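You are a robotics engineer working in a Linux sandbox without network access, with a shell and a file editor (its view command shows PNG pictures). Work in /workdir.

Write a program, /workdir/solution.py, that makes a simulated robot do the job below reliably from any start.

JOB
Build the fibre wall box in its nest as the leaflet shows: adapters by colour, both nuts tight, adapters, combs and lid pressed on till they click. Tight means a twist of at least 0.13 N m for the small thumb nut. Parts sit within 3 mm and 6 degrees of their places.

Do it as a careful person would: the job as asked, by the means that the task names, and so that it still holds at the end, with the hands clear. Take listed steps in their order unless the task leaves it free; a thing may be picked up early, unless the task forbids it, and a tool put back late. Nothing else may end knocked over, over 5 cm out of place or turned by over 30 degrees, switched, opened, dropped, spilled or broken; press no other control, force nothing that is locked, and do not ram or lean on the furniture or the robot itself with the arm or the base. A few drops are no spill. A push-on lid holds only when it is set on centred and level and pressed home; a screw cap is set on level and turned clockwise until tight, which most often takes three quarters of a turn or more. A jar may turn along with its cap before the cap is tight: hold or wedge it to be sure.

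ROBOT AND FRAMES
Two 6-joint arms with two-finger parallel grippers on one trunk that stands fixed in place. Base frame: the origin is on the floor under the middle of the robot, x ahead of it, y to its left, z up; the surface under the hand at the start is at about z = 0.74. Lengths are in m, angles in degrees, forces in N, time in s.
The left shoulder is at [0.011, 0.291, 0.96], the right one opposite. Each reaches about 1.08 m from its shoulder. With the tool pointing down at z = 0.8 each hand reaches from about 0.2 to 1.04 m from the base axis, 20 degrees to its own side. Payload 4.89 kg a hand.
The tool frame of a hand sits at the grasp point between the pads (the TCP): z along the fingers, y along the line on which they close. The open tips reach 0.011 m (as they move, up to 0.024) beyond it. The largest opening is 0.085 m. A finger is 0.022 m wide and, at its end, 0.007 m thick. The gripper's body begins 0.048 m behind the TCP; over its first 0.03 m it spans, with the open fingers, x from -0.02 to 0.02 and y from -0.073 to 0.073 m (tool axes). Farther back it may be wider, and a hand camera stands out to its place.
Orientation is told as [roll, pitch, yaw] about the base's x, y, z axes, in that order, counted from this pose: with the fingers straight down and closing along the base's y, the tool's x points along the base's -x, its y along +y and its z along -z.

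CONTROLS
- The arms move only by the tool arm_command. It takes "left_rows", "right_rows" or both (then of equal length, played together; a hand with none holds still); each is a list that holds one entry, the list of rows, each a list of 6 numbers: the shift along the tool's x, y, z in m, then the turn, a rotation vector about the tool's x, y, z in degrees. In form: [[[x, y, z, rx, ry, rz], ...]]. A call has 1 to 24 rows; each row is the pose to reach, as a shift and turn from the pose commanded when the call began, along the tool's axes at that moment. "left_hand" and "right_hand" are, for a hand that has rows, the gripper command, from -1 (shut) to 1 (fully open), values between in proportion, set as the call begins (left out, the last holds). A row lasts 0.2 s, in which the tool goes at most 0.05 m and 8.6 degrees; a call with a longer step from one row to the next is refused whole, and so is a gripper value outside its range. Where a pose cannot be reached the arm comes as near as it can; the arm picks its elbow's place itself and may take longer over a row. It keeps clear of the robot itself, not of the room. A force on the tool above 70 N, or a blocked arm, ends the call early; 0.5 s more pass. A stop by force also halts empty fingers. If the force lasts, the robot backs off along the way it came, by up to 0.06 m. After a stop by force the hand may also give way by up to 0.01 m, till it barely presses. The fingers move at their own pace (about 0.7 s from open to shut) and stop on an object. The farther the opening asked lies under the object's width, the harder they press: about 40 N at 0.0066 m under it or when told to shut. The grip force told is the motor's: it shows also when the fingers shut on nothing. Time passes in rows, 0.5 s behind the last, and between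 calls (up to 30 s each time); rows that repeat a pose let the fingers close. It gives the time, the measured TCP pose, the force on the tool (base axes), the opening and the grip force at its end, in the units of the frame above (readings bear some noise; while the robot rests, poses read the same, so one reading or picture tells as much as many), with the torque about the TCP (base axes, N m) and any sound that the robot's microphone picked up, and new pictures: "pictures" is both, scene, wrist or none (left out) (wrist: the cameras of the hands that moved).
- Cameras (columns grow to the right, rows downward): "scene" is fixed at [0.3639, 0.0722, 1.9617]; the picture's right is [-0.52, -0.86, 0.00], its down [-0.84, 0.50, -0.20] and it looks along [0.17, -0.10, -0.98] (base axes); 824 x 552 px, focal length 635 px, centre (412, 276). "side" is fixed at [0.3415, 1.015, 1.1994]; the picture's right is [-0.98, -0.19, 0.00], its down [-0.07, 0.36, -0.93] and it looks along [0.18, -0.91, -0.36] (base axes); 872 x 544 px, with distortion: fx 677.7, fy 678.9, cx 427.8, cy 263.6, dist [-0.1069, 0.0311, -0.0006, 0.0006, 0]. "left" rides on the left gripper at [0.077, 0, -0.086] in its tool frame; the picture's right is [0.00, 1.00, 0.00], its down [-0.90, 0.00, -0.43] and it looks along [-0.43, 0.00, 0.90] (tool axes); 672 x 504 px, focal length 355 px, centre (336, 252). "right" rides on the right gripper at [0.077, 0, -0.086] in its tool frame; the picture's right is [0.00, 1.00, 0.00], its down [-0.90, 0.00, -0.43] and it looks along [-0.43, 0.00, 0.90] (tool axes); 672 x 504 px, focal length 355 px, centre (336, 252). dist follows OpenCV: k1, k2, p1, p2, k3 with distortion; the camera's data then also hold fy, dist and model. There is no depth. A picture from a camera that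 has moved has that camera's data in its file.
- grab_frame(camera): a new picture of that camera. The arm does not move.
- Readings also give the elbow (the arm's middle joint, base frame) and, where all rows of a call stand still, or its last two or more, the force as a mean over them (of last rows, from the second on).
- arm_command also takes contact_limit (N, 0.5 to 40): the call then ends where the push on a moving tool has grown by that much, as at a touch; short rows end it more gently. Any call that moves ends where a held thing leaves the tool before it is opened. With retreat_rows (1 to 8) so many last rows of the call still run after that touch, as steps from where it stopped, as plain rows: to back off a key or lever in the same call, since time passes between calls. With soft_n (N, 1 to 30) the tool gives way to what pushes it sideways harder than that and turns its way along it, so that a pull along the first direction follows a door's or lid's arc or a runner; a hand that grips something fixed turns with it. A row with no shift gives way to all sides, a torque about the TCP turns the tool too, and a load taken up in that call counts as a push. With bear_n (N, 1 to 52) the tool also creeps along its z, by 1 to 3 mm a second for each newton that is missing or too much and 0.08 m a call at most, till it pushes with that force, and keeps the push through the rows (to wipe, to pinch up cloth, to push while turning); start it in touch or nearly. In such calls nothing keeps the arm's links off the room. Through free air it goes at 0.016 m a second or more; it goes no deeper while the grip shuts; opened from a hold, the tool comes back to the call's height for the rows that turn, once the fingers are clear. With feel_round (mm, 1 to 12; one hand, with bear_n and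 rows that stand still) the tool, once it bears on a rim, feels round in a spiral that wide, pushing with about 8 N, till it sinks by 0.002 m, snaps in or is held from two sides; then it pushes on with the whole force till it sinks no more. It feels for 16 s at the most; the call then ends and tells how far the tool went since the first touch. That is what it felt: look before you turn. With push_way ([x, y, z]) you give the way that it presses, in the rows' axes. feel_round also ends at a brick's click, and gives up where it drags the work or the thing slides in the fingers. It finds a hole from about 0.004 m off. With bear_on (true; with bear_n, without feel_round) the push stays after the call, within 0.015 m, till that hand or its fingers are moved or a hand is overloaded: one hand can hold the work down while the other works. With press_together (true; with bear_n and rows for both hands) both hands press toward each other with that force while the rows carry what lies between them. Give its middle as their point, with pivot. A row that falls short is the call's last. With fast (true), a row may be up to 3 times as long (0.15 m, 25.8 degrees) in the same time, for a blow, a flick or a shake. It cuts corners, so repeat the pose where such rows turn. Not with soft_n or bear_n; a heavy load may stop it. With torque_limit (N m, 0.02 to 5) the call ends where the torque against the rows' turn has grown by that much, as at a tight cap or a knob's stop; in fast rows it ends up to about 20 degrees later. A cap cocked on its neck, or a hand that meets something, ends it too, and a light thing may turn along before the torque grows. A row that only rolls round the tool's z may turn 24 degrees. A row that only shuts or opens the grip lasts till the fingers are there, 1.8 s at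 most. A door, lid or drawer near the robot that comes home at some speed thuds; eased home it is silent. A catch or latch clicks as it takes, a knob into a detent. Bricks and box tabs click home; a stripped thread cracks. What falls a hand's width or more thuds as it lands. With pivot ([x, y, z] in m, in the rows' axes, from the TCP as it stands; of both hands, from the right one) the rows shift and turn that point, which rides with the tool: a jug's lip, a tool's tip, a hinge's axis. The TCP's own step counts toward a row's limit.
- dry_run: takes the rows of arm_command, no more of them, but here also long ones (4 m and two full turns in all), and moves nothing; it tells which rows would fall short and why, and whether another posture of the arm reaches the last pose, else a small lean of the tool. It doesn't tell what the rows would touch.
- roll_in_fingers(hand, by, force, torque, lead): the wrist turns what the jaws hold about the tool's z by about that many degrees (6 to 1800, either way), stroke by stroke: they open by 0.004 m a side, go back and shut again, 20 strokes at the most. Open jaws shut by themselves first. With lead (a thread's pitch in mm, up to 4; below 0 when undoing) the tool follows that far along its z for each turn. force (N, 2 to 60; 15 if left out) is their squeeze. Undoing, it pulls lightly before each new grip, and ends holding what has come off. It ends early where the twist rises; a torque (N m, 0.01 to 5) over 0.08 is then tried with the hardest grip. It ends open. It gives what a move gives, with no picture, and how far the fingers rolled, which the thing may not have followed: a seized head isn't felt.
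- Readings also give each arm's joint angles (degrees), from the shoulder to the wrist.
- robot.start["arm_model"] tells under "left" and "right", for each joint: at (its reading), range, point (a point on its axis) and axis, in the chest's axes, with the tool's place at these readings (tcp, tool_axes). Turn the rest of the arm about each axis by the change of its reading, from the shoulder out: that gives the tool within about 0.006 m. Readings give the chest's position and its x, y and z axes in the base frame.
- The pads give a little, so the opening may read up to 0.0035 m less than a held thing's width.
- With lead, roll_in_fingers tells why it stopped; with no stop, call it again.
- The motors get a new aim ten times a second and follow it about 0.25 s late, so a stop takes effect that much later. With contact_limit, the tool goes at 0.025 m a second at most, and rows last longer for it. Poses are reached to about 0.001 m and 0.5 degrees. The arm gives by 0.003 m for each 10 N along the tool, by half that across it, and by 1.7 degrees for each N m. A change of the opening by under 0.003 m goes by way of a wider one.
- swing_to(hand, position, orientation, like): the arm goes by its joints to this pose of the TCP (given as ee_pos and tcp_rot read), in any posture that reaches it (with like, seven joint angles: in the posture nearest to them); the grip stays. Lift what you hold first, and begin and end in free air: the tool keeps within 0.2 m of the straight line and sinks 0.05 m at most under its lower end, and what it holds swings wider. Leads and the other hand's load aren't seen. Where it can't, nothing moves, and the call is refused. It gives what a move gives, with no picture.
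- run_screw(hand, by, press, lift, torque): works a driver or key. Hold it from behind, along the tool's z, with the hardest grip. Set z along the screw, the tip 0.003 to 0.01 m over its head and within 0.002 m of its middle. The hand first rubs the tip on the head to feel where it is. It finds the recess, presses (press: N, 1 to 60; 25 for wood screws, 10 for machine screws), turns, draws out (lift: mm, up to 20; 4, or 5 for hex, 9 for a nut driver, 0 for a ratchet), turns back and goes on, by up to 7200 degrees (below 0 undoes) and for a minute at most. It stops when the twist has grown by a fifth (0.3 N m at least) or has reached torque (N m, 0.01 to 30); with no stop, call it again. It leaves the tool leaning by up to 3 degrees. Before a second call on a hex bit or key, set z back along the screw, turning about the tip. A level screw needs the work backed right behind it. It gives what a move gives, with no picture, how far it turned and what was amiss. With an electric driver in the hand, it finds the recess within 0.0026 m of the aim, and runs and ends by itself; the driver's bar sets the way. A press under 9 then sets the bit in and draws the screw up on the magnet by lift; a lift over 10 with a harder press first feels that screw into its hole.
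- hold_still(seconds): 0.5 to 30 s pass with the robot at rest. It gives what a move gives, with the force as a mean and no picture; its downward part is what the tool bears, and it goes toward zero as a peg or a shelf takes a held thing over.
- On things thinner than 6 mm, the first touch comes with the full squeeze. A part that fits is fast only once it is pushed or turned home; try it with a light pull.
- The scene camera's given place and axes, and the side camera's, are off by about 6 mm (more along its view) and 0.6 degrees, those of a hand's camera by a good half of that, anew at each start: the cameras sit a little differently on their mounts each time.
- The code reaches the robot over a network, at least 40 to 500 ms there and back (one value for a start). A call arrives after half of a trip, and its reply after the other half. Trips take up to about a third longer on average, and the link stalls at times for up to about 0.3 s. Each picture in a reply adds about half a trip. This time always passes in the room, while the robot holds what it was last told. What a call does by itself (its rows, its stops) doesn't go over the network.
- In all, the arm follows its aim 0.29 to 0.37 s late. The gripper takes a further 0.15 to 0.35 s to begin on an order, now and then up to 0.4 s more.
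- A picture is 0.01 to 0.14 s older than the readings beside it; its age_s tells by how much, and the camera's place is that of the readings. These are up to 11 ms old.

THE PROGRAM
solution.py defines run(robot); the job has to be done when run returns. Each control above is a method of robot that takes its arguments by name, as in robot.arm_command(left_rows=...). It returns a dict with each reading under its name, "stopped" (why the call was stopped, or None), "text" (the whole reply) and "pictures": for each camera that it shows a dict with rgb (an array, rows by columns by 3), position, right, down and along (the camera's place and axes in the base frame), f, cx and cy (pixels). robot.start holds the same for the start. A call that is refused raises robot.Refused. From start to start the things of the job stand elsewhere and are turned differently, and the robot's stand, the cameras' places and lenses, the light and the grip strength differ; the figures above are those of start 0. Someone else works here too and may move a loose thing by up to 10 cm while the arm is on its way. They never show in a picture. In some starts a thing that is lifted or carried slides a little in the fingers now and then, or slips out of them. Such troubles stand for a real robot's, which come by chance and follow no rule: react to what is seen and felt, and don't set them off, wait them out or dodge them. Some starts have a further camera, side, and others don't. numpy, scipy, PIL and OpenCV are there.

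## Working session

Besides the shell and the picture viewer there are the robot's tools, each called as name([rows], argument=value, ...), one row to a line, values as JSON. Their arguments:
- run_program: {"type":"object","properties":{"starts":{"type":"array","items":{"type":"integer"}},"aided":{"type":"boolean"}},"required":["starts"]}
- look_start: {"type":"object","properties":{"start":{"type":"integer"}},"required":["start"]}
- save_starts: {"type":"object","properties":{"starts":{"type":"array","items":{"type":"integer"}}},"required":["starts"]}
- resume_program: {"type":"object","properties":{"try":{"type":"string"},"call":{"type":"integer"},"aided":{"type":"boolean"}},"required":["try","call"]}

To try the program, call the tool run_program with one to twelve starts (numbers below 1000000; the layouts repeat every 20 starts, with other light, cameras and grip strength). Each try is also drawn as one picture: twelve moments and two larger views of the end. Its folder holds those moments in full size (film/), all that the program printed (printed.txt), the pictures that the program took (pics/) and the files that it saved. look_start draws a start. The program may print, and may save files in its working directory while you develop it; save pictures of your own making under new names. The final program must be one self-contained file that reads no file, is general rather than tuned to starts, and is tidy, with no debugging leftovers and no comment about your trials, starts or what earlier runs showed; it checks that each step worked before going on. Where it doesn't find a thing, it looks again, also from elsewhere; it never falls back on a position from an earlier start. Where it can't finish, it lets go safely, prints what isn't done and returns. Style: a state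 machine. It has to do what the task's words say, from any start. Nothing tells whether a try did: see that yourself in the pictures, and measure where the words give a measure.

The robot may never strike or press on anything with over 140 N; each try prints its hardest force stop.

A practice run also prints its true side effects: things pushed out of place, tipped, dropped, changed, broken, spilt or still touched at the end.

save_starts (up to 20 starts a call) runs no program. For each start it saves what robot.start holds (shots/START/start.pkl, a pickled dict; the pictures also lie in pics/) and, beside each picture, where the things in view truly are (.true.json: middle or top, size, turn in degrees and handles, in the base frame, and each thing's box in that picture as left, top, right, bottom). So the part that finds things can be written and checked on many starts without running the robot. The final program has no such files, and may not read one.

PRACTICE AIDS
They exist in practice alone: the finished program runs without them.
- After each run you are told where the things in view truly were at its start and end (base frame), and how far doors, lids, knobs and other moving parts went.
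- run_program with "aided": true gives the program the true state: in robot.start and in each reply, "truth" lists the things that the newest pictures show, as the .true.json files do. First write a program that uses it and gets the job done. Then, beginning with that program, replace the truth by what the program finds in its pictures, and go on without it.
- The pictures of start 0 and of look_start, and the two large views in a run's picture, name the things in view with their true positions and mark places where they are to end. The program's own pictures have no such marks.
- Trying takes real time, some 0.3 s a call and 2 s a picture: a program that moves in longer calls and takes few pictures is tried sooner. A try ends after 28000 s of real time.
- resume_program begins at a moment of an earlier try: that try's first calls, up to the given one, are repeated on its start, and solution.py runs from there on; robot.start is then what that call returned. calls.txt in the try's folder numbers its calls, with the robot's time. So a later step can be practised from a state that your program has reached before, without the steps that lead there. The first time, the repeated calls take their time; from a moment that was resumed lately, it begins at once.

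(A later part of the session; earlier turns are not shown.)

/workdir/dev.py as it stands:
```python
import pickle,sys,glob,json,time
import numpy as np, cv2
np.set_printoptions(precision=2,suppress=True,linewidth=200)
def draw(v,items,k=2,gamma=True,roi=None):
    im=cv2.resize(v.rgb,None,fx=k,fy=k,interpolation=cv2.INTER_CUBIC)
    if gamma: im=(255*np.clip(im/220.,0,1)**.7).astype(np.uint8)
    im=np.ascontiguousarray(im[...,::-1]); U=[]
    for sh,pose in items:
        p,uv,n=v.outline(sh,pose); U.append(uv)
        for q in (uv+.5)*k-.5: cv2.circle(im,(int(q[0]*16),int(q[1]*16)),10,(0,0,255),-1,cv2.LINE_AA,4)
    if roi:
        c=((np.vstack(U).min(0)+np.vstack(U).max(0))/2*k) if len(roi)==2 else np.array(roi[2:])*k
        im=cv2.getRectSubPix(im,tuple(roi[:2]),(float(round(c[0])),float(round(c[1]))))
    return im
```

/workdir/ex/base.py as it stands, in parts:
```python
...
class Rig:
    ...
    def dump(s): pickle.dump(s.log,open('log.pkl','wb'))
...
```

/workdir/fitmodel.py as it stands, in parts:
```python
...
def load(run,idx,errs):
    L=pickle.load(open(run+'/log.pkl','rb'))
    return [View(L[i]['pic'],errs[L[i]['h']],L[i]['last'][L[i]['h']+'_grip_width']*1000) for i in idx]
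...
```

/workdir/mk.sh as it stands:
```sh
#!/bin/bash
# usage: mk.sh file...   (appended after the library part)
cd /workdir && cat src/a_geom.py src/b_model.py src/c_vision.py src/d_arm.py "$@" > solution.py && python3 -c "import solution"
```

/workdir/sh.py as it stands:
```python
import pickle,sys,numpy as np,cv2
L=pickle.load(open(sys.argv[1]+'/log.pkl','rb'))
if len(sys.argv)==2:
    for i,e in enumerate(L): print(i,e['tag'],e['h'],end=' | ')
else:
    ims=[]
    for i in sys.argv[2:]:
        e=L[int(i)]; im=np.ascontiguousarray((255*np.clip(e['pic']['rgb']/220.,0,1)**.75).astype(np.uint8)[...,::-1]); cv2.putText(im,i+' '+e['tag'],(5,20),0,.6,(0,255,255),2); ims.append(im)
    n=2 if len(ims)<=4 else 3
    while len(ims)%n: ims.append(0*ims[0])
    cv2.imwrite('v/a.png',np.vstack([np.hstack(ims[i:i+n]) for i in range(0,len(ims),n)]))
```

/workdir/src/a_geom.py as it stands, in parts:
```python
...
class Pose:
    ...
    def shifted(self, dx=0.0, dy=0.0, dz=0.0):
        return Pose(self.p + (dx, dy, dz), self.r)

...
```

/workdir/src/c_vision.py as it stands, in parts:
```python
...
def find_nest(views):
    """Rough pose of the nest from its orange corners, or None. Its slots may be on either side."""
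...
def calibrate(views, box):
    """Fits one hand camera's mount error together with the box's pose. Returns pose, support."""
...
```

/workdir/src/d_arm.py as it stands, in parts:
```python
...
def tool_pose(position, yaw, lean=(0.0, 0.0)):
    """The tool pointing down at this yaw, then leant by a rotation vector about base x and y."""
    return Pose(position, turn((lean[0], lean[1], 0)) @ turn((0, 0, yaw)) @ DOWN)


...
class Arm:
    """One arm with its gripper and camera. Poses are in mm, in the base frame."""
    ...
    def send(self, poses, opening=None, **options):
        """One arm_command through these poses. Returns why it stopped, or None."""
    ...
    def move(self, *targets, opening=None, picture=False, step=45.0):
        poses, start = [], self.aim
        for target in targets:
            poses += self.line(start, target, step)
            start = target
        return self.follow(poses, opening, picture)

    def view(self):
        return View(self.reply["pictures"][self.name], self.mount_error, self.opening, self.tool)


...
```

View /workdir/v/a.png

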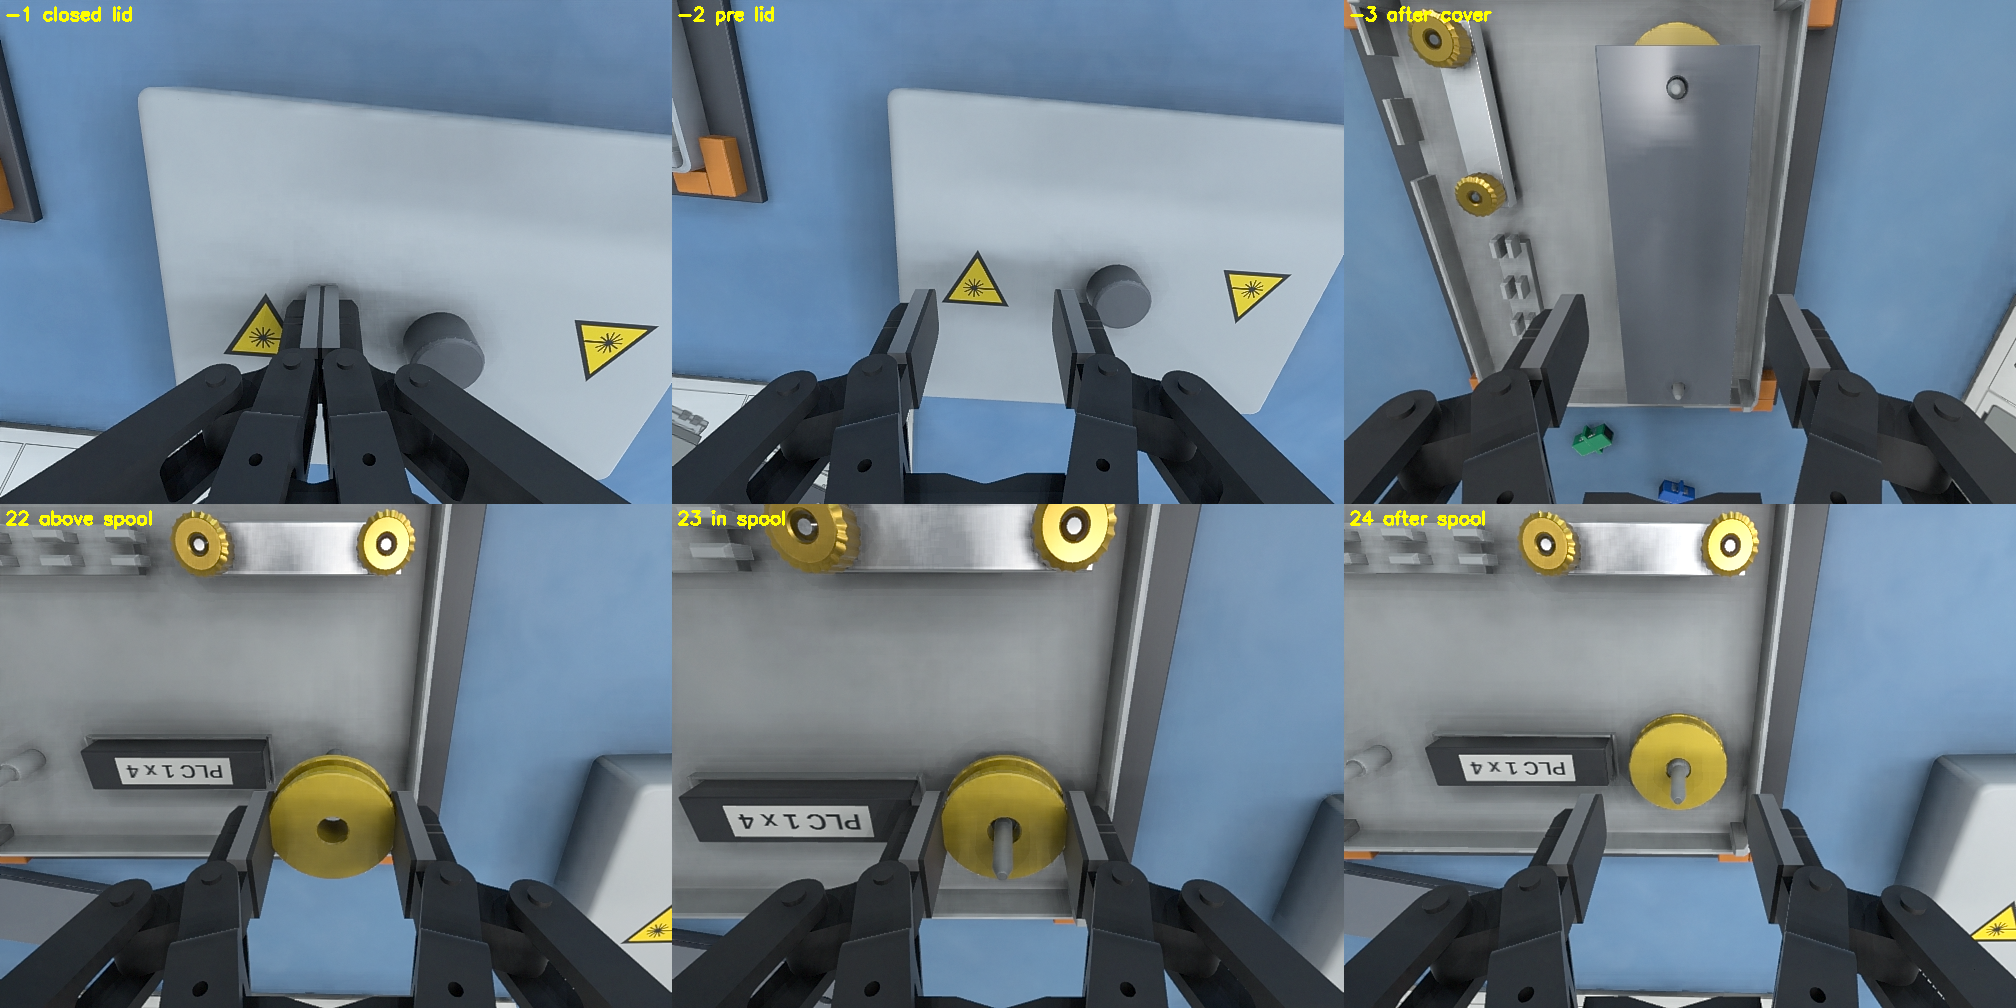

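```bash
cd /workdir
cat colstat.py; python3 - <<'EOF'
import pickle,numpy as np,cv2
ims=[]
for s in (2,5):
    L=pickle.load(open(f'/workdir/runs/004_start{s}/log.pkl','rb'))
    ims.append(np.vstack([np.hstack([e['pic']['rgb'] for e in L[i:i+3]]) for i in (0,3)]))
cv2.imwrite('/workdir/v/a.png',cv2.resize(np.vstack(ims),None,fx=.8,fy=.8,interpolation=cv2.INTER_AREA)[...,::-1])
EOF
```

```text
from dev import *
import collections
D=collections.defaultdict(list); T=[]
for s in list(range(20))+list(range(120,140)):
    d=pickle.load(open(f'shots/{s}/start.pkl','rb'))
    for h in('left','right'):
        im=cv2.GaussianBlur(d['pictures'][h]['rgb'].astype(np.float32),(0,0),.6)+6
        L=np.log(im); f=np.stack([L.mean(2),L[...,2]-L[...,0],L[...,2]-L[...,1]],-1)
        top=f[:300].reshape(-1,3); m=(top[:,1]>.45)&(top[:,2]>.15); t=np.median(top[m],0); T.append(t)
        k=top[m&(abs(top[:,1]-t[1])<.2)]; 
        for q in (1,99): D['table%d'%q].append(np.percentile(k-t,q,axis=0))
        for th in json.load(open(f'shots/{s}/pics/000_{h}.true.json'))['things']:
            if 'box' not in th: continue
            l,u,r,b=th['box']
            if b>300 or l<3 or r>668 or u<3: continue
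            cx,cy=(l+r)//2,(u+b)//2
            if 'spool' in th['name'] or 'nut' in th['name']: cx+=(r-l)//4
            D[th['name']].append(np.median(f[cy-1:cy+2,cx-1:cx+2].reshape(-1,3),0)-t)
print(np.percentile(T,[0,10,50,90,100],axis=0).T)
for k,v in D.items(): print(k,len(v),*np.percentile(v,[0,5,50,95,100],axis=0).T)
ims=[cv2.resize(cv2.imread(f'shots/{s}/pics/000_{h}.png')[:400],None,fx=.6,fy=.6,interpolation=cv2.INTER_AREA) for s,h in zip((120,121,123,126,127,129,130,132,134,135,137,138,10,13,16,18),['left','right']*8)]
cv2.imwrite('v/a.png',np.vstack([np.hstack(ims[i:i+4]) for i in range(0,16,4)]))
```

View /workdir/v/a.png

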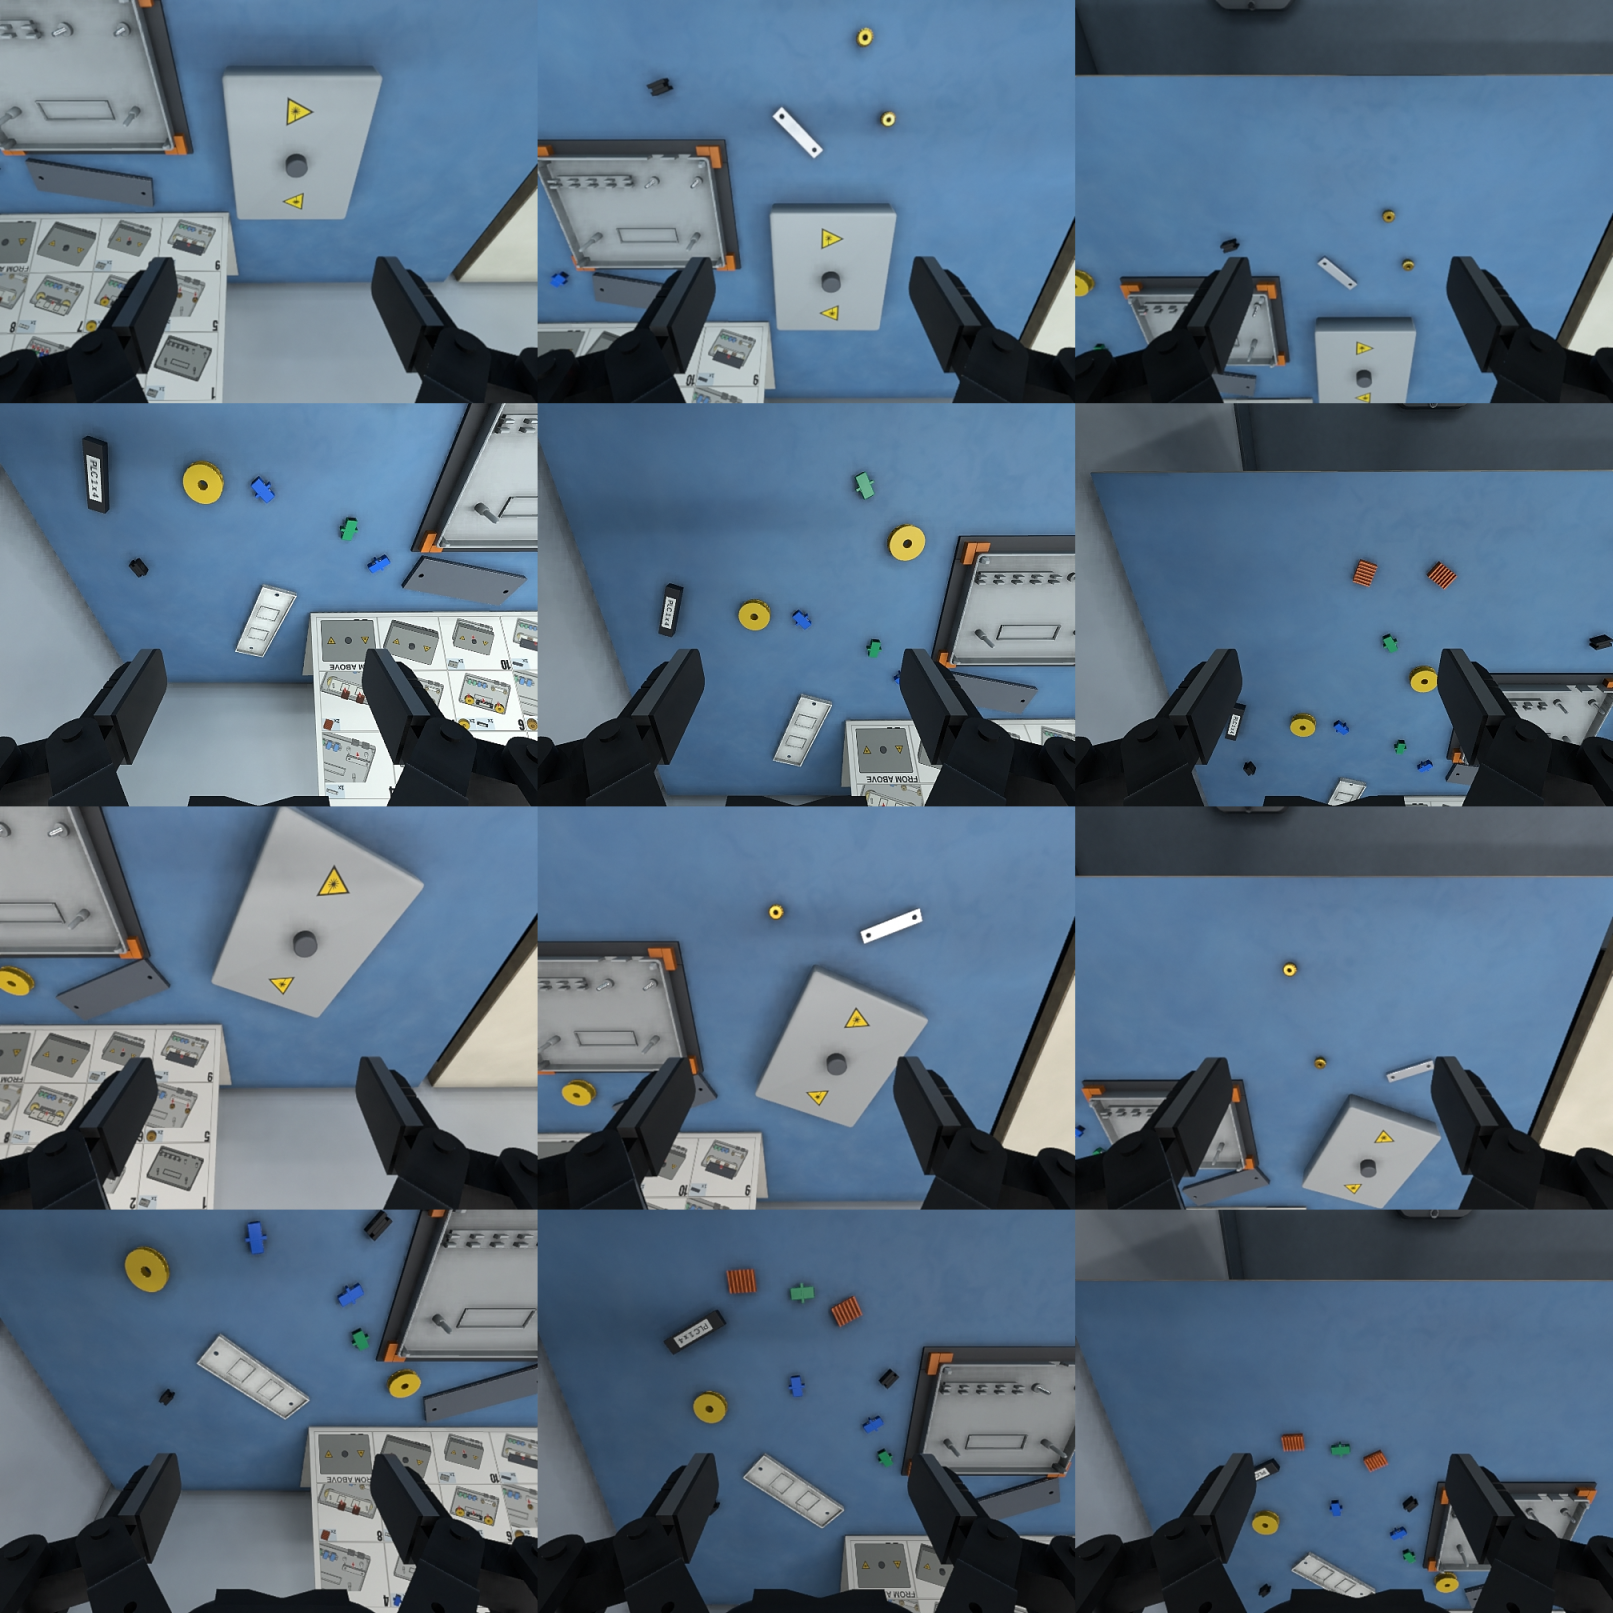

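```bash
cd /workdir && cat > ex/e6.py <<'EOF'

import pickle
LOG=[]
def snap(arm,tag,**k):
    arm.send([arm.aim],pictures='wrist'); v=arm.view()
    LOG.append(dict(tag=tag,h=arm.name,pic=arm.reply['pictures'][arm.name],tool=(v.tool.p,v.tool.r),opening=v.opening,truth=arm.reply.get('truth'))); return v
def run(robot):
    np.set_printoptions(precision=2,suppress=True)
    arms=[Arm(robot,'left'),Arm(robot,'right')]; views=[]
    park={a.name:tool_pose((440,430 if a.side>0 else -350,1020),0) for a in arms}
    for a in arms:
        y=280*a.side
        for x,pitch in ((780,-18),(690,0),(470,0)):
            a.move(tool_pose((x,y,1020),0,(0,pitch))); views.append(snap(a,'survey'))
        a.move(park[a.name])
    box=find_nest(views)
    for a in arms:
        vs=[]
        for x,y,z,yaw,lean in ((-10,0,150,0,(0,0)),(-30,0,110,0,(0,-25)),(-20,-30,85,-90,(0,0)),(-20,30,85,90,(0,0)),(-20,0,110,90*a.side,(-22*a.side,0))):
            a.move(tool_pose(box((x,y,z)),yaw+box.yaw,lean)); vs.append(snap(a,'cal'))
        b,sup=calibrate(vs,box); print(a.name,b.p,round(b.yaw,2),round(sup,2),a.mount_error)
        LOG.append(dict(tag='result',h=a.name,box=(b.p,b.r),me=a.mount_error))
        if a.side>0: a.move(a.aim.shifted(dz=60),park[a.name])
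    pickle.dump(LOG,open('log.pkl','wb'))
EOF
./mk.sh ex/e6.py
```

```text
(no output)
```

run_program(starts=[21,23,24,26,27,29,32,34,38], aided=true)

```text
start 21: the program ran to its end; ended at 74 s after 38 calls; force stops 0; side effects: none; picture: runs/008_start21/film.png
truly, at the start (base frame, m): cable grommet middle [0.418, -0.209, 0.747], turned 82.0 degrees; cable grommet middle [0.527, -0.151, 0.747], turned -166.0 degrees; fibre spool middle [0.55, -0.061, 0.747], turned 38.0 degrees; fibre spool middle [0.758, -0.463, 0.747], turned 122.0 degrees; splitter module middle [0.764, -0.2, 0.746], turned -163.0 degrees; cable clamp bar middle [0.61, 0.348, 0.744], turned -117.0 degrees; white splice cassette middle [0.873, -0.16, 0.744], turned 89.0 degrees; cassette cover middle [0.844, 0.028, 0.744], turned -89.0 degrees; blue adapter middle [0.678, -0.187, 0.745], turned -106.0 degrees; blue adapter middle [0.631, -0.315, 0.745], turned -145.0 degrees; green adapter middle [0.798, -0.286, 0.745], turned -154.0 degrees; green adapter middle [0.619, -0.264, 0.745], turned -102.0 degrees; small thumb nut middle [0.584, 0.206, 0.746], turned -93.0 degrees; small thumb nut middle [0.467, 0.274, 0.746], turned -1.0 degrees; splice comb middle [0.608, -0.203, 0.745], turned 177.0 degrees; splice comb middle [0.666, -0.381, 0.745], turned 50.0 degrees
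truly, at the end (base frame, m): cable grommet middle [0.418, -0.209, 0.747], turned 82.0 degrees; cable grommet middle [0.527, -0.151, 0.747], turned -166.0 degrees; fibre spool middle [0.55, -0.061, 0.747], turned 38.0 degrees; fibre spool middle [0.758, -0.463, 0.747], turned 122.0 degrees; splitter module middle [0.764, -0.2, 0.746], turned -163.0 degrees; cable clamp bar middle [0.61, 0.348, 0.744], turned -117.0 degrees; white splice cassette middle [0.873, -0.16, 0.744], turned 89.0 degrees; cassette cover middle [0.844, 0.028, 0.744], turned -89.0 degrees; blue adapter middle [0.678, -0.187, 0.745], turned -106.0 degrees; blue adapter middle [0.631, -0.315, 0.745], turned -145.0 degrees; green adapter middle [0.798, -0.286, 0.745], turned -154.0 degrees; green adapter middle [0.619, -0.264, 0.745], turned -102.0 degrees; small thumb nut middle [0.584, 0.206, 0.746], turned -93.0 degrees; small thumb nut middle [0.467, 0.274, 0.746], turned -1.0 degrees; splice comb middle [0.608, -0.203, 0.745], turned 177.0 degrees; splice comb middle [0.666, -0.381, 0.745], turned 50.0 degrees
left [696.47  -4.65 739.92] 0.0 0.89 [-3.22 -0.63 -2.14 -0.13  0.18 -0.3 ]
right [696.98  -4.92 740.34] -0.06 0.84 [-2.17  0.01 -3.15  0.12 -0.03 -0.11]

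start 23: the program ran to its end; ended at 85 s after 38 calls; force stops 0; side effects: none; picture: runs/008_start23/film.png
truly, at the start (base frame, m): cable grommet middle [0.538, 0.129, 0.747], turned -50.0 degrees; cable grommet middle [0.797, -0.456, 0.747], turned 33.0 degrees; fibre spool middle [0.876, -0.375, 0.747], turned 122.0 degrees; fibre spool middle [0.599, 0.133, 0.747], turned -24.0 degrees; splitter module middle [0.549, -0.41, 0.746], turned 77.0 degrees; cable clamp bar middle [0.692, 0.258, 0.744], turned -109.0 degrees; white splice cassette middle [0.939, -0.28, 0.744], turned -174.0 degrees; cassette cover middle [0.904, 0.006, 0.744], turned 108.0 degrees; blue adapter middle [0.786, -0.202, 0.745], turned -157.0 degrees; blue adapter middle [0.723, -0.248, 0.745], turned -107.0 degrees; green adapter middle [0.627, -0.316, 0.745], turned -118.0 degrees; green adapter middle [0.612, -0.122, 0.745], turned 65.0 degrees; small thumb nut middle [0.517, 0.224, 0.746], turned 177.0 degrees; small thumb nut middle [0.468, 0.283, 0.746], turned 103.0 degrees; splice comb middle [0.47, -0.118, 0.745], turned 142.0 degrees; splice comb middle [0.651, -0.367, 0.745], turned 123.0 degrees
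truly, at the end (base frame, m): cable grommet middle [0.538, 0.129, 0.747], turned -50.0 degrees; cable grommet middle [0.797, -0.456, 0.747], turned 33.0 degrees; fibre spool middle [0.876, -0.375, 0.747], turned 122.0 degrees; fibre spool middle [0.599, 0.133, 0.747], turned -24.0 degrees; splitter module middle [0.549, -0.41, 0.746], turned 77.0 degrees; cable clamp bar middle [0.692, 0.258, 0.744], turned -109.0 degrees; white splice cassette middle [0.939, -0.28, 0.744], turned -174.0 degrees; cassette cover middle [0.904, 0.006, 0.744], turned 108.0 degrees; blue adapter middle [0.786, -0.202, 0.745], turned -157.0 degrees; blue adapter middle [0.723, -0.248, 0.745], turned -107.0 degrees; green adapter middle [0.627, -0.316, 0.745], turned -118.0 degrees; green adapter middle [0.612, -0.122, 0.745], turned 65.0 degrees; small thumb nut middle [0.517, 0.224, 0.746], turned 177.0 degrees; small thumb nut middle [0.468, 0.283, 0.746], turned 103.0 degrees; splice comb middle [0.47, -0.118, 0.745], turned 142.0 degrees; splice comb middle [0.651, -0.367, 0.745], turned 123.0 degrees
left [747.12  45.96 739.95] 0.16 0.81 [-0.1   0.45 -3.58 -0.11  0.3  -0.02]
right [747.09  45.15 739.59] 0.1 0.89 [-2.23  5.43  4.76  0.06  0.05  0.2 ]

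start 24: the program ran to its end; ended at 88 s after 38 calls; force stops 0; side effects: none; picture: runs/008_start24/film.png
truly, at the start (base frame, m): cable grommet middle [0.631, -0.398, 0.747], turned 154.0 degrees; cable grommet middle [0.768, -0.335, 0.747], turned -23.0 degrees; fibre spool middle [0.877, -0.459, 0.747], turned -124.0 degrees; fibre spool middle [0.677, -0.164, 0.747], turned 12.0 degrees; splitter module middle [0.941, -0.296, 0.746], turned 104.0 degrees; cable clamp bar middle [0.567, 0.005, 0.744], turned -69.0 degrees; white splice cassette middle [0.848, -0.287, 0.744], turned -94.0 degrees; cassette cover middle [0.911, -0.052, 0.744], turned -87.0 degrees; blue adapter middle [0.775, -0.158, 0.745], turned 176.0 degrees; blue adapter middle [0.703, -0.342, 0.745], turned -83.0 degrees; green adapter middle [0.735, -0.429, 0.745], turned -121.0 degrees; green adapter middle [0.78, -0.246, 0.745], turned 140.0 degrees; small thumb nut middle [0.533, 0.199, 0.746], turned 80.0 degrees; small thumb nut middle [0.568, 0.31, 0.746], turned -26.0 degrees; splice comb middle [0.648, -0.246, 0.745], turned 35.0 degrees; splice comb middle [0.654, -0.33, 0.745], turned -167.0 degrees
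truly, at the end (base frame, m): cable grommet middle [0.631, -0.398, 0.747], turned 154.0 degrees; cable grommet middle [0.768, -0.335, 0.747], turned -23.0 degrees; fibre spool middle [0.877, -0.459, 0.747], turned -124.0 degrees; fibre spool middle [0.677, -0.164, 0.747], turned 12.0 degrees; splitter module middle [0.941, -0.296, 0.746], turned 104.0 degrees; cable clamp bar middle [0.567, 0.005, 0.744], turned -69.0 degrees; white splice cassette middle [0.848, -0.287, 0.744], turned -94.0 degrees; cassette cover middle [0.911, -0.052, 0.744], turned -87.0 degrees; blue adapter middle [0.775, -0.158, 0.745], turned 176.0 degrees; blue adapter middle [0.703, -0.342, 0.745], turned -83.0 degrees; green adapter middle [0.735, -0.429, 0.745], turned -121.0 degrees; green adapter middle [0.78, -0.246, 0.745], turned 140.0 degrees; small thumb nut middle [0.533, 0.199, 0.746], turned 80.0 degrees; small thumb nut middle [0.568, 0.31, 0.746], turned -26.0 degrees; splice comb middle [0.648, -0.246, 0.745], turned 35.0 degrees; splice comb middle [0.654, -0.33, 0.745], turned -167.0 degrees
left [746.17  -4.94 739.91] -0.26 0.91 [ 3.61 -1.87 -5.47  0.17  0.4   0.36]
right [747.05  -4.68 740.13] -0.08 0.91 [-1.84 -1.12 -1.54 -0.07 -0.08  0.38]

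start 26: the program ran to its end; ended at 74 s after 38 calls; force stops 0; side effects: none; picture: runs/008_start26/film.png
truly, at the start (base frame, m): cable grommet middle [0.626, 0.042, 0.747], turned 99.0 degrees; cable grommet middle [0.618, -0.416, 0.747], turned -64.0 degrees; fibre spool middle [0.619, -0.057, 0.747], turned 13.0 degrees; fibre spool middle [0.661, -0.271, 0.747], turned 176.0 degrees; splitter module middle [0.53, -0.055, 0.746], turned -71.0 degrees; cable clamp bar middle [0.64, 0.504, 0.744], turned 9.0 degrees; white splice cassette middle [0.866, -0.251, 0.744], turned -104.0 degrees; cassette cover middle [0.894, -0.016, 0.744], turned -88.0 degrees; blue adapter middle [0.781, -0.161, 0.745], turned -156.0 degrees; blue adapter middle [0.628, -0.211, 0.745], turned -149.0 degrees; green adapter middle [0.764, -0.322, 0.745], turned 18.0 degrees; green adapter middle [0.571, -0.138, 0.745], turned -104.0 degrees; small thumb nut middle [0.553, 0.341, 0.746], turned -74.0 degrees; small thumb nut middle [0.475, 0.427, 0.746], turned 27.0 degrees; splice comb middle [0.574, -0.196, 0.745], turned 68.0 degrees; splice comb middle [0.578, -0.29, 0.745], turned 132.0 degrees
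truly, at the end (base frame, m): cable grommet middle [0.626, 0.042, 0.747], turned 99.0 degrees; cable grommet middle [0.618, -0.416, 0.747], turned -64.0 degrees; fibre spool middle [0.619, -0.057, 0.747], turned 13.0 degrees; fibre spool middle [0.661, -0.271, 0.747], turned 176.0 degrees; splitter module middle [0.53, -0.055, 0.746], turned -71.0 degrees; cable clamp bar middle [0.64, 0.504, 0.744], turned 9.0 degrees; white splice cassette middle [0.866, -0.251, 0.744], turned -104.0 degrees; cassette cover middle [0.894, -0.016, 0.744], turned -88.0 degrees; blue adapter middle [0.781, -0.161, 0.745], turned -156.0 degrees; blue adapter middle [0.628, -0.211, 0.745], turned -149.0 degrees; green adapter middle [0.764, -0.322, 0.745], turned 18.0 degrees; green adapter middle [0.571, -0.138, 0.745], turned -104.0 degrees; small thumb nut middle [0.553, 0.341, 0.746], turned -74.0 degrees; small thumb nut middle [0.475, 0.427, 0.746], turned 27.0 degrees; splice comb middle [0.574, -0.196, 0.745], turned 68.0 degrees; splice comb middle [0.578, -0.29, 0.745], turned 132.0 degrees
left [747.27  44.72 739.99] -0.09 0.91 [-1.58  0.06  6.06 -0.02  0.03  0.03]
right [747.21  45.47 740.24] -0.1 0.88 [-7.02 -0.97 -0.09  0.15  0.24 -0.18]

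start 27: the program ran to its end; ended at 78 s after 38 calls; force stops 0; side effects: none; picture: runs/008_start27/film.png
truly, at the start (base frame, m): cable grommet middle [0.563, 0.006, 0.747], turned -107.0 degrees; cable grommet middle [0.641, -0.255, 0.747], turned -101.0 degrees; fibre spool middle [0.608, -0.145, 0.747], turned -133.0 degrees; fibre spool middle [0.817, -0.454, 0.747], turned 163.0 degrees; splitter module middle [0.713, -0.361, 0.746], turned -6.0 degrees; cable clamp bar middle [0.798, 0.154, 0.744], turned -141.0 degrees; white splice cassette middle [0.978, -0.327, 0.744], turned -9.0 degrees; cassette cover middle [0.895, -0.138, 0.744], turned -80.0 degrees; blue adapter middle [0.772, -0.175, 0.745], turned 155.0 degrees; blue adapter middle [0.73, -0.31, 0.745], turned -103.0 degrees; green adapter middle [0.679, -0.457, 0.745], turned -80.0 degrees; green adapter middle [0.704, -0.144, 0.745], turned -89.0 degrees; small thumb nut middle [0.676, 0.197, 0.746], turned 34.0 degrees; small thumb nut middle [0.612, 0.277, 0.746], turned 37.0 degrees; splice comb middle [0.533, -0.179, 0.745], turned 154.0 degrees; splice comb middle [0.564, -0.251, 0.745], turned -31.0 degrees
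truly, at the end (base frame, m): cable grommet middle [0.563, 0.006, 0.747], turned -107.0 degrees; cable grommet middle [0.641, -0.255, 0.747], turned -101.0 degrees; fibre spool middle [0.608, -0.145, 0.747], turned -133.0 degrees; fibre spool middle [0.817, -0.454, 0.747], turned 163.0 degrees; splitter module middle [0.713, -0.361, 0.746], turned -6.0 degrees; cable clamp bar middle [0.798, 0.154, 0.744], turned -141.0 degrees; white splice cassette middle [0.978, -0.327, 0.744], turned -9.0 degrees; cassette cover middle [0.895, -0.138, 0.744], turned -80.0 degrees; blue adapter middle [0.772, -0.175, 0.745], turned 155.0 degrees; blue adapter middle [0.73, -0.31, 0.745], turned -103.0 degrees; green adapter middle [0.679, -0.457, 0.745], turned -80.0 degrees; green adapter middle [0.704, -0.144, 0.745], turned -89.0 degrees; small thumb nut middle [0.676, 0.197, 0.746], turned 34.0 degrees; small thumb nut middle [0.612, 0.277, 0.746], turned 37.0 degrees; splice comb middle [0.533, -0.179, 0.745], turned 154.0 degrees; splice comb middle [0.564, -0.251, 0.745], turned -31.0 degrees
left [746.78  -4.2  739.94] -0.0 0.9 [ 1.09 -4.04  3.95 -0.03 -0.4  -0.58]
right [746.9   -4.73 740.28] 0.2 0.79 [ 1.77  1.54  0.76  0.43 -0.32 -0.06]

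start 29: the program ran to its end; ended at 78 s after 38 calls; force stops 0; side effects: none; picture: runs/008_start29/film.png
truly, at the start (base frame, m): cable grommet middle [0.602, -0.268, 0.747], turned -31.0 degrees; cable grommet middle [0.593, -0.045, 0.747], turned -137.0 degrees; fibre spool middle [0.931, -0.23, 0.747], turned 54.0 degrees; fibre spool middle [0.857, -0.262, 0.747], turned -168.0 degrees; splitter module middle [0.804, -0.52, 0.746], turned 41.0 degrees; cable clamp bar middle [0.616, -0.111, 0.744], turned 155.0 degrees; white splice cassette middle [0.833, -0.374, 0.744], turned 179.0 degrees; cassette cover middle [0.936, -0.091, 0.744], turned 85.0 degrees; blue adapter middle [0.81, -0.207, 0.745], turned -104.0 degrees; blue adapter middle [0.695, -0.267, 0.745], turned -76.0 degrees; green adapter middle [0.801, -0.438, 0.745], turned -112.0 degrees; green adapter middle [0.802, -0.148, 0.745], turned -149.0 degrees; small thumb nut middle [0.541, 0.149, 0.746], turned 85.0 degrees; small thumb nut middle [0.613, 0.401, 0.746], turned -63.0 degrees; splice comb middle [0.52, -0.271, 0.745], turned 66.0 degrees; splice comb middle [0.586, -0.313, 0.745], turned 129.0 degrees
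truly, at the end (base frame, m): cable grommet middle [0.602, -0.268, 0.747], turned -31.0 degrees; cable grommet middle [0.593, -0.045, 0.747], turned -137.0 degrees; fibre spool middle [0.931, -0.23, 0.747], turned 54.0 degrees; fibre spool middle [0.857, -0.262, 0.747], turned -168.0 degrees; splitter module middle [0.804, -0.52, 0.746], turned 41.0 degrees; cable clamp bar middle [0.616, -0.111, 0.744], turned 155.0 degrees; white splice cassette middle [0.833, -0.374, 0.744], turned 179.0 degrees; cassette cover middle [0.936, -0.091, 0.744], turned 85.0 degrees; blue adapter middle [0.81, -0.207, 0.745], turned -104.0 degrees; blue adapter middle [0.695, -0.267, 0.745], turned -76.0 degrees; green adapter middle [0.801, -0.438, 0.745], turned -112.0 degrees; green adapter middle [0.802, -0.148, 0.745], turned -149.0 degrees; small thumb nut middle [0.541, 0.149, 0.746], turned 85.0 degrees; small thumb nut middle [0.613, 0.401, 0.746], turned -63.0 degrees; splice comb middle [0.52, -0.271, 0.745], turned 66.0 degrees; splice comb middle [0.586, -0.313, 0.745], turned 129.0 degrees
left [797.14  -4.61 739.96] -0.09 0.91 [-3.78  1.47 -1.34 -0.1   0.03  0.14]
right [796.85  -5.15 740.03] -0.05 0.91 [ 3.49  0.04  3.88 -0.25  0.09  0.  ]

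start 32: the program ran to its end; ended at 81 s after 38 calls; force stops 0; side effects: none; picture: runs/008_start32/film.png
truly, at the start (base frame, m): cable grommet middle [0.512, 0.042, 0.747], turned -85.0 degrees; cable grommet middle [0.787, -0.226, 0.747], turned 126.0 degrees; fibre spool middle [0.715, -0.162, 0.747], turned 53.0 degrees; fibre spool middle [0.647, -0.426, 0.747], turned 130.0 degrees; splitter module middle [0.511, -0.153, 0.746], turned -24.0 degrees; cable clamp bar middle [0.389, 0.305, 0.744], turned -35.0 degrees; white splice cassette middle [0.871, -0.321, 0.744], turned 162.0 degrees; cassette cover middle [0.803, 0.051, 0.744], turned -99.0 degrees; blue adapter middle [0.623, -0.121, 0.745], turned -110.0 degrees; blue adapter middle [0.574, -0.293, 0.745], turned -176.0 degrees; green adapter middle [0.73, -0.264, 0.745], turned 1.0 degrees; green adapter middle [0.725, -0.097, 0.745], turned -3.0 degrees; small thumb nut middle [0.612, 0.396, 0.746], turned 162.0 degrees; small thumb nut middle [0.496, 0.386, 0.746], turned -163.0 degrees; splice comb middle [0.523, -0.227, 0.745], turned 165.0 degrees; splice comb middle [0.448, -0.373, 0.745], turned 2.0 degrees
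truly, at the end (base frame, m): cable grommet middle [0.512, 0.042, 0.747], turned -85.0 degrees; cable grommet middle [0.787, -0.226, 0.747], turned 126.0 degrees; fibre spool middle [0.715, -0.162, 0.747], turned 53.0 degrees; fibre spool middle [0.647, -0.426, 0.747], turned 130.0 degrees; splitter module middle [0.511, -0.153, 0.746], turned -24.0 degrees; cable clamp bar middle [0.389, 0.305, 0.744], turned -35.0 degrees; white splice cassette middle [0.871, -0.321, 0.744], turned 162.0 degrees; cassette cover middle [0.803, 0.051, 0.744], turned -99.0 degrees; blue adapter middle [0.623, -0.121, 0.745], turned -110.0 degrees; blue adapter middle [0.574, -0.293, 0.745], turned -176.0 degrees; green adapter middle [0.73, -0.264, 0.745], turned 1.0 degrees; green adapter middle [0.725, -0.097, 0.745], turned -3.0 degrees; small thumb nut middle [0.612, 0.396, 0.746], turned 162.0 degrees; small thumb nut middle [0.496, 0.386, 0.746], turned -163.0 degrees; splice comb middle [0.523, -0.227, 0.745], turned 165.0 degrees; splice comb middle [0.448, -0.373, 0.745], turned 2.0 degrees
left [647.24  44.51 740.16] 0.12 0.83 [-0.87  0.88 -3.8   0.11  0.09 -0.14]
right [647.04  45.21 740.21] 0.15 0.91 [ 1.05 -1.41 -1.9   0.01 -0.14 -0.09]

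start 34: the program ran to its end; ended at 73 s after 38 calls; force stops 0; side effects: none; picture: runs/008_start34/film.png
truly, at the start (base frame, m): cable grommet middle [0.67, -0.263, 0.747], turned -104.0 degrees; cable grommet middle [0.804, -0.4, 0.747], turned -77.0 degrees; fibre spool middle [0.559, -0.116, 0.747], turned 75.0 degrees; fibre spool middle [0.831, -0.333, 0.747], turned -9.0 degrees; splitter module middle [0.54, -0.268, 0.746], turned -6.0 degrees; cable clamp bar middle [0.612, 0.072, 0.744], turned 64.0 degrees; white splice cassette middle [0.975, -0.282, 0.744], turned -35.0 degrees; cassette cover middle [0.912, -0.004, 0.744], turned 81.0 degrees; blue adapter middle [0.694, -0.142, 0.745], turned 155.0 degrees; blue adapter middle [0.76, -0.259, 0.745], turned -128.0 degrees; green adapter middle [0.839, -0.277, 0.745], turned -97.0 degrees; green adapter middle [0.843, -0.179, 0.745], turned -81.0 degrees; small thumb nut middle [0.543, 0.17, 0.746], turned 2.0 degrees; small thumb nut middle [0.542, 0.3, 0.746], turned -55.0 degrees; splice comb middle [0.552, -0.216, 0.745], turned -93.0 degrees; splice comb middle [0.691, -0.435, 0.745], turned -157.0 degrees
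truly, at the end (base frame, m): cable grommet middle [0.67, -0.263, 0.747], turned -104.0 degrees; cable grommet middle [0.804, -0.4, 0.747], turned -77.0 degrees; fibre spool middle [0.559, -0.116, 0.747], turned 75.0 degrees; fibre spool middle [0.831, -0.333, 0.747], turned -9.0 degrees; splitter module middle [0.54, -0.268, 0.746], turned -6.0 degrees; cable clamp bar middle [0.612, 0.072, 0.744], turned 64.0 degrees; white splice cassette middle [0.975, -0.282, 0.744], turned -35.0 degrees; cassette cover middle [0.912, -0.004, 0.744], turned 81.0 degrees; blue adapter middle [0.694, -0.142, 0.745], turned 155.0 degrees; blue adapter middle [0.76, -0.259, 0.745], turned -128.0 degrees; green adapter middle [0.839, -0.277, 0.745], turned -97.0 degrees; green adapter middle [0.843, -0.179, 0.745], turned -81.0 degrees; small thumb nut middle [0.543, 0.17, 0.746], turned 2.0 degrees; small thumb nut middle [0.542, 0.3, 0.746], turned -55.0 degrees; splice comb middle [0.552, -0.216, 0.745], turned -93.0 degrees; splice comb middle [0.691, -0.435, 0.745], turned -157.0 degrees
left [746.66  46.25 739.58] -0.13 0.89 [-1.1   1.39  5.17 -0.09 -0.34  0.03]
right [746.5   45.5  739.46] -0.09 0.86 [-1.66  1.14  1.52  0.21 -0.14  0.42]

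start 38: the program ran to its end; ended at 84 s after 38 calls; force stops 0; side effects: none; picture: runs/008_start38/film.png
truly, at the start (base frame, m): cable grommet middle [0.645, -0.043, 0.747], turned -72.0 degrees; cable grommet middle [0.871, -0.292, 0.747], turned -68.0 degrees; fibre spool middle [0.946, -0.205, 0.747], turned 30.0 degrees; fibre spool middle [0.603, -0.449, 0.747], turned -175.0 degrees; splitter module middle [0.811, -0.368, 0.746], turned -33.0 degrees; cable clamp bar middle [0.697, 0.452, 0.744], turned -56.0 degrees; white splice cassette middle [1.028, -0.315, 0.744], turned 25.0 degrees; cassette cover middle [0.933, -0.006, 0.744], turned -92.0 degrees; blue adapter middle [0.835, -0.184, 0.745], turned 149.0 degrees; blue adapter middle [0.783, -0.164, 0.745], turned -18.0 degrees; green adapter middle [0.68, -0.419, 0.745], turned 3.0 degrees; green adapter middle [0.767, -0.237, 0.745], turned -78.0 degrees; small thumb nut middle [0.641, 0.189, 0.746], turned 67.0 degrees; small thumb nut middle [0.664, 0.338, 0.746], turned 55.0 degrees; splice comb middle [0.709, -0.311, 0.745], turned -121.0 degrees; splice comb middle [0.531, -0.324, 0.745], turned 11.0 degrees
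truly, at the end (base frame, m): cable grommet middle [0.645, -0.043, 0.747], turned -72.0 degrees; cable grommet middle [0.871, -0.292, 0.747], turned -68.0 degrees; fibre spool middle [0.946, -0.205, 0.747], turned 30.0 degrees; fibre spool middle [0.603, -0.449, 0.747], turned -175.0 degrees; splitter module middle [0.811, -0.368, 0.746], turned -33.0 degrees; cable clamp bar middle [0.697, 0.452, 0.744], turned -56.0 degrees; white splice cassette middle [1.028, -0.315, 0.744], turned 25.0 degrees; cassette cover middle [0.933, -0.006, 0.744], turned -92.0 degrees; blue adapter middle [0.835, -0.184, 0.745], turned 149.0 degrees; blue adapter middle [0.783, -0.164, 0.745], turned -18.0 degrees; green adapter middle [0.68, -0.419, 0.745], turned 3.0 degrees; green adapter middle [0.767, -0.237, 0.745], turned -78.0 degrees; small thumb nut middle [0.641, 0.189, 0.746], turned 67.0 degrees; small thumb nut middle [0.664, 0.338, 0.746], turned 55.0 degrees; splice comb middle [0.709, -0.311, 0.745], turned -121.0 degrees; splice comb middle [0.531, -0.324, 0.745], turned 11.0 degrees
left [797.65  -4.33 739.99] 0.16 0.9 [-1.97  0.79 -4.31  0.34 -0.05  0.11]
right [796.98  -5.   740.36] 0.04 0.9 [-1.6  -2.42 -3.29 -0.3  -0.32  0.34]
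```

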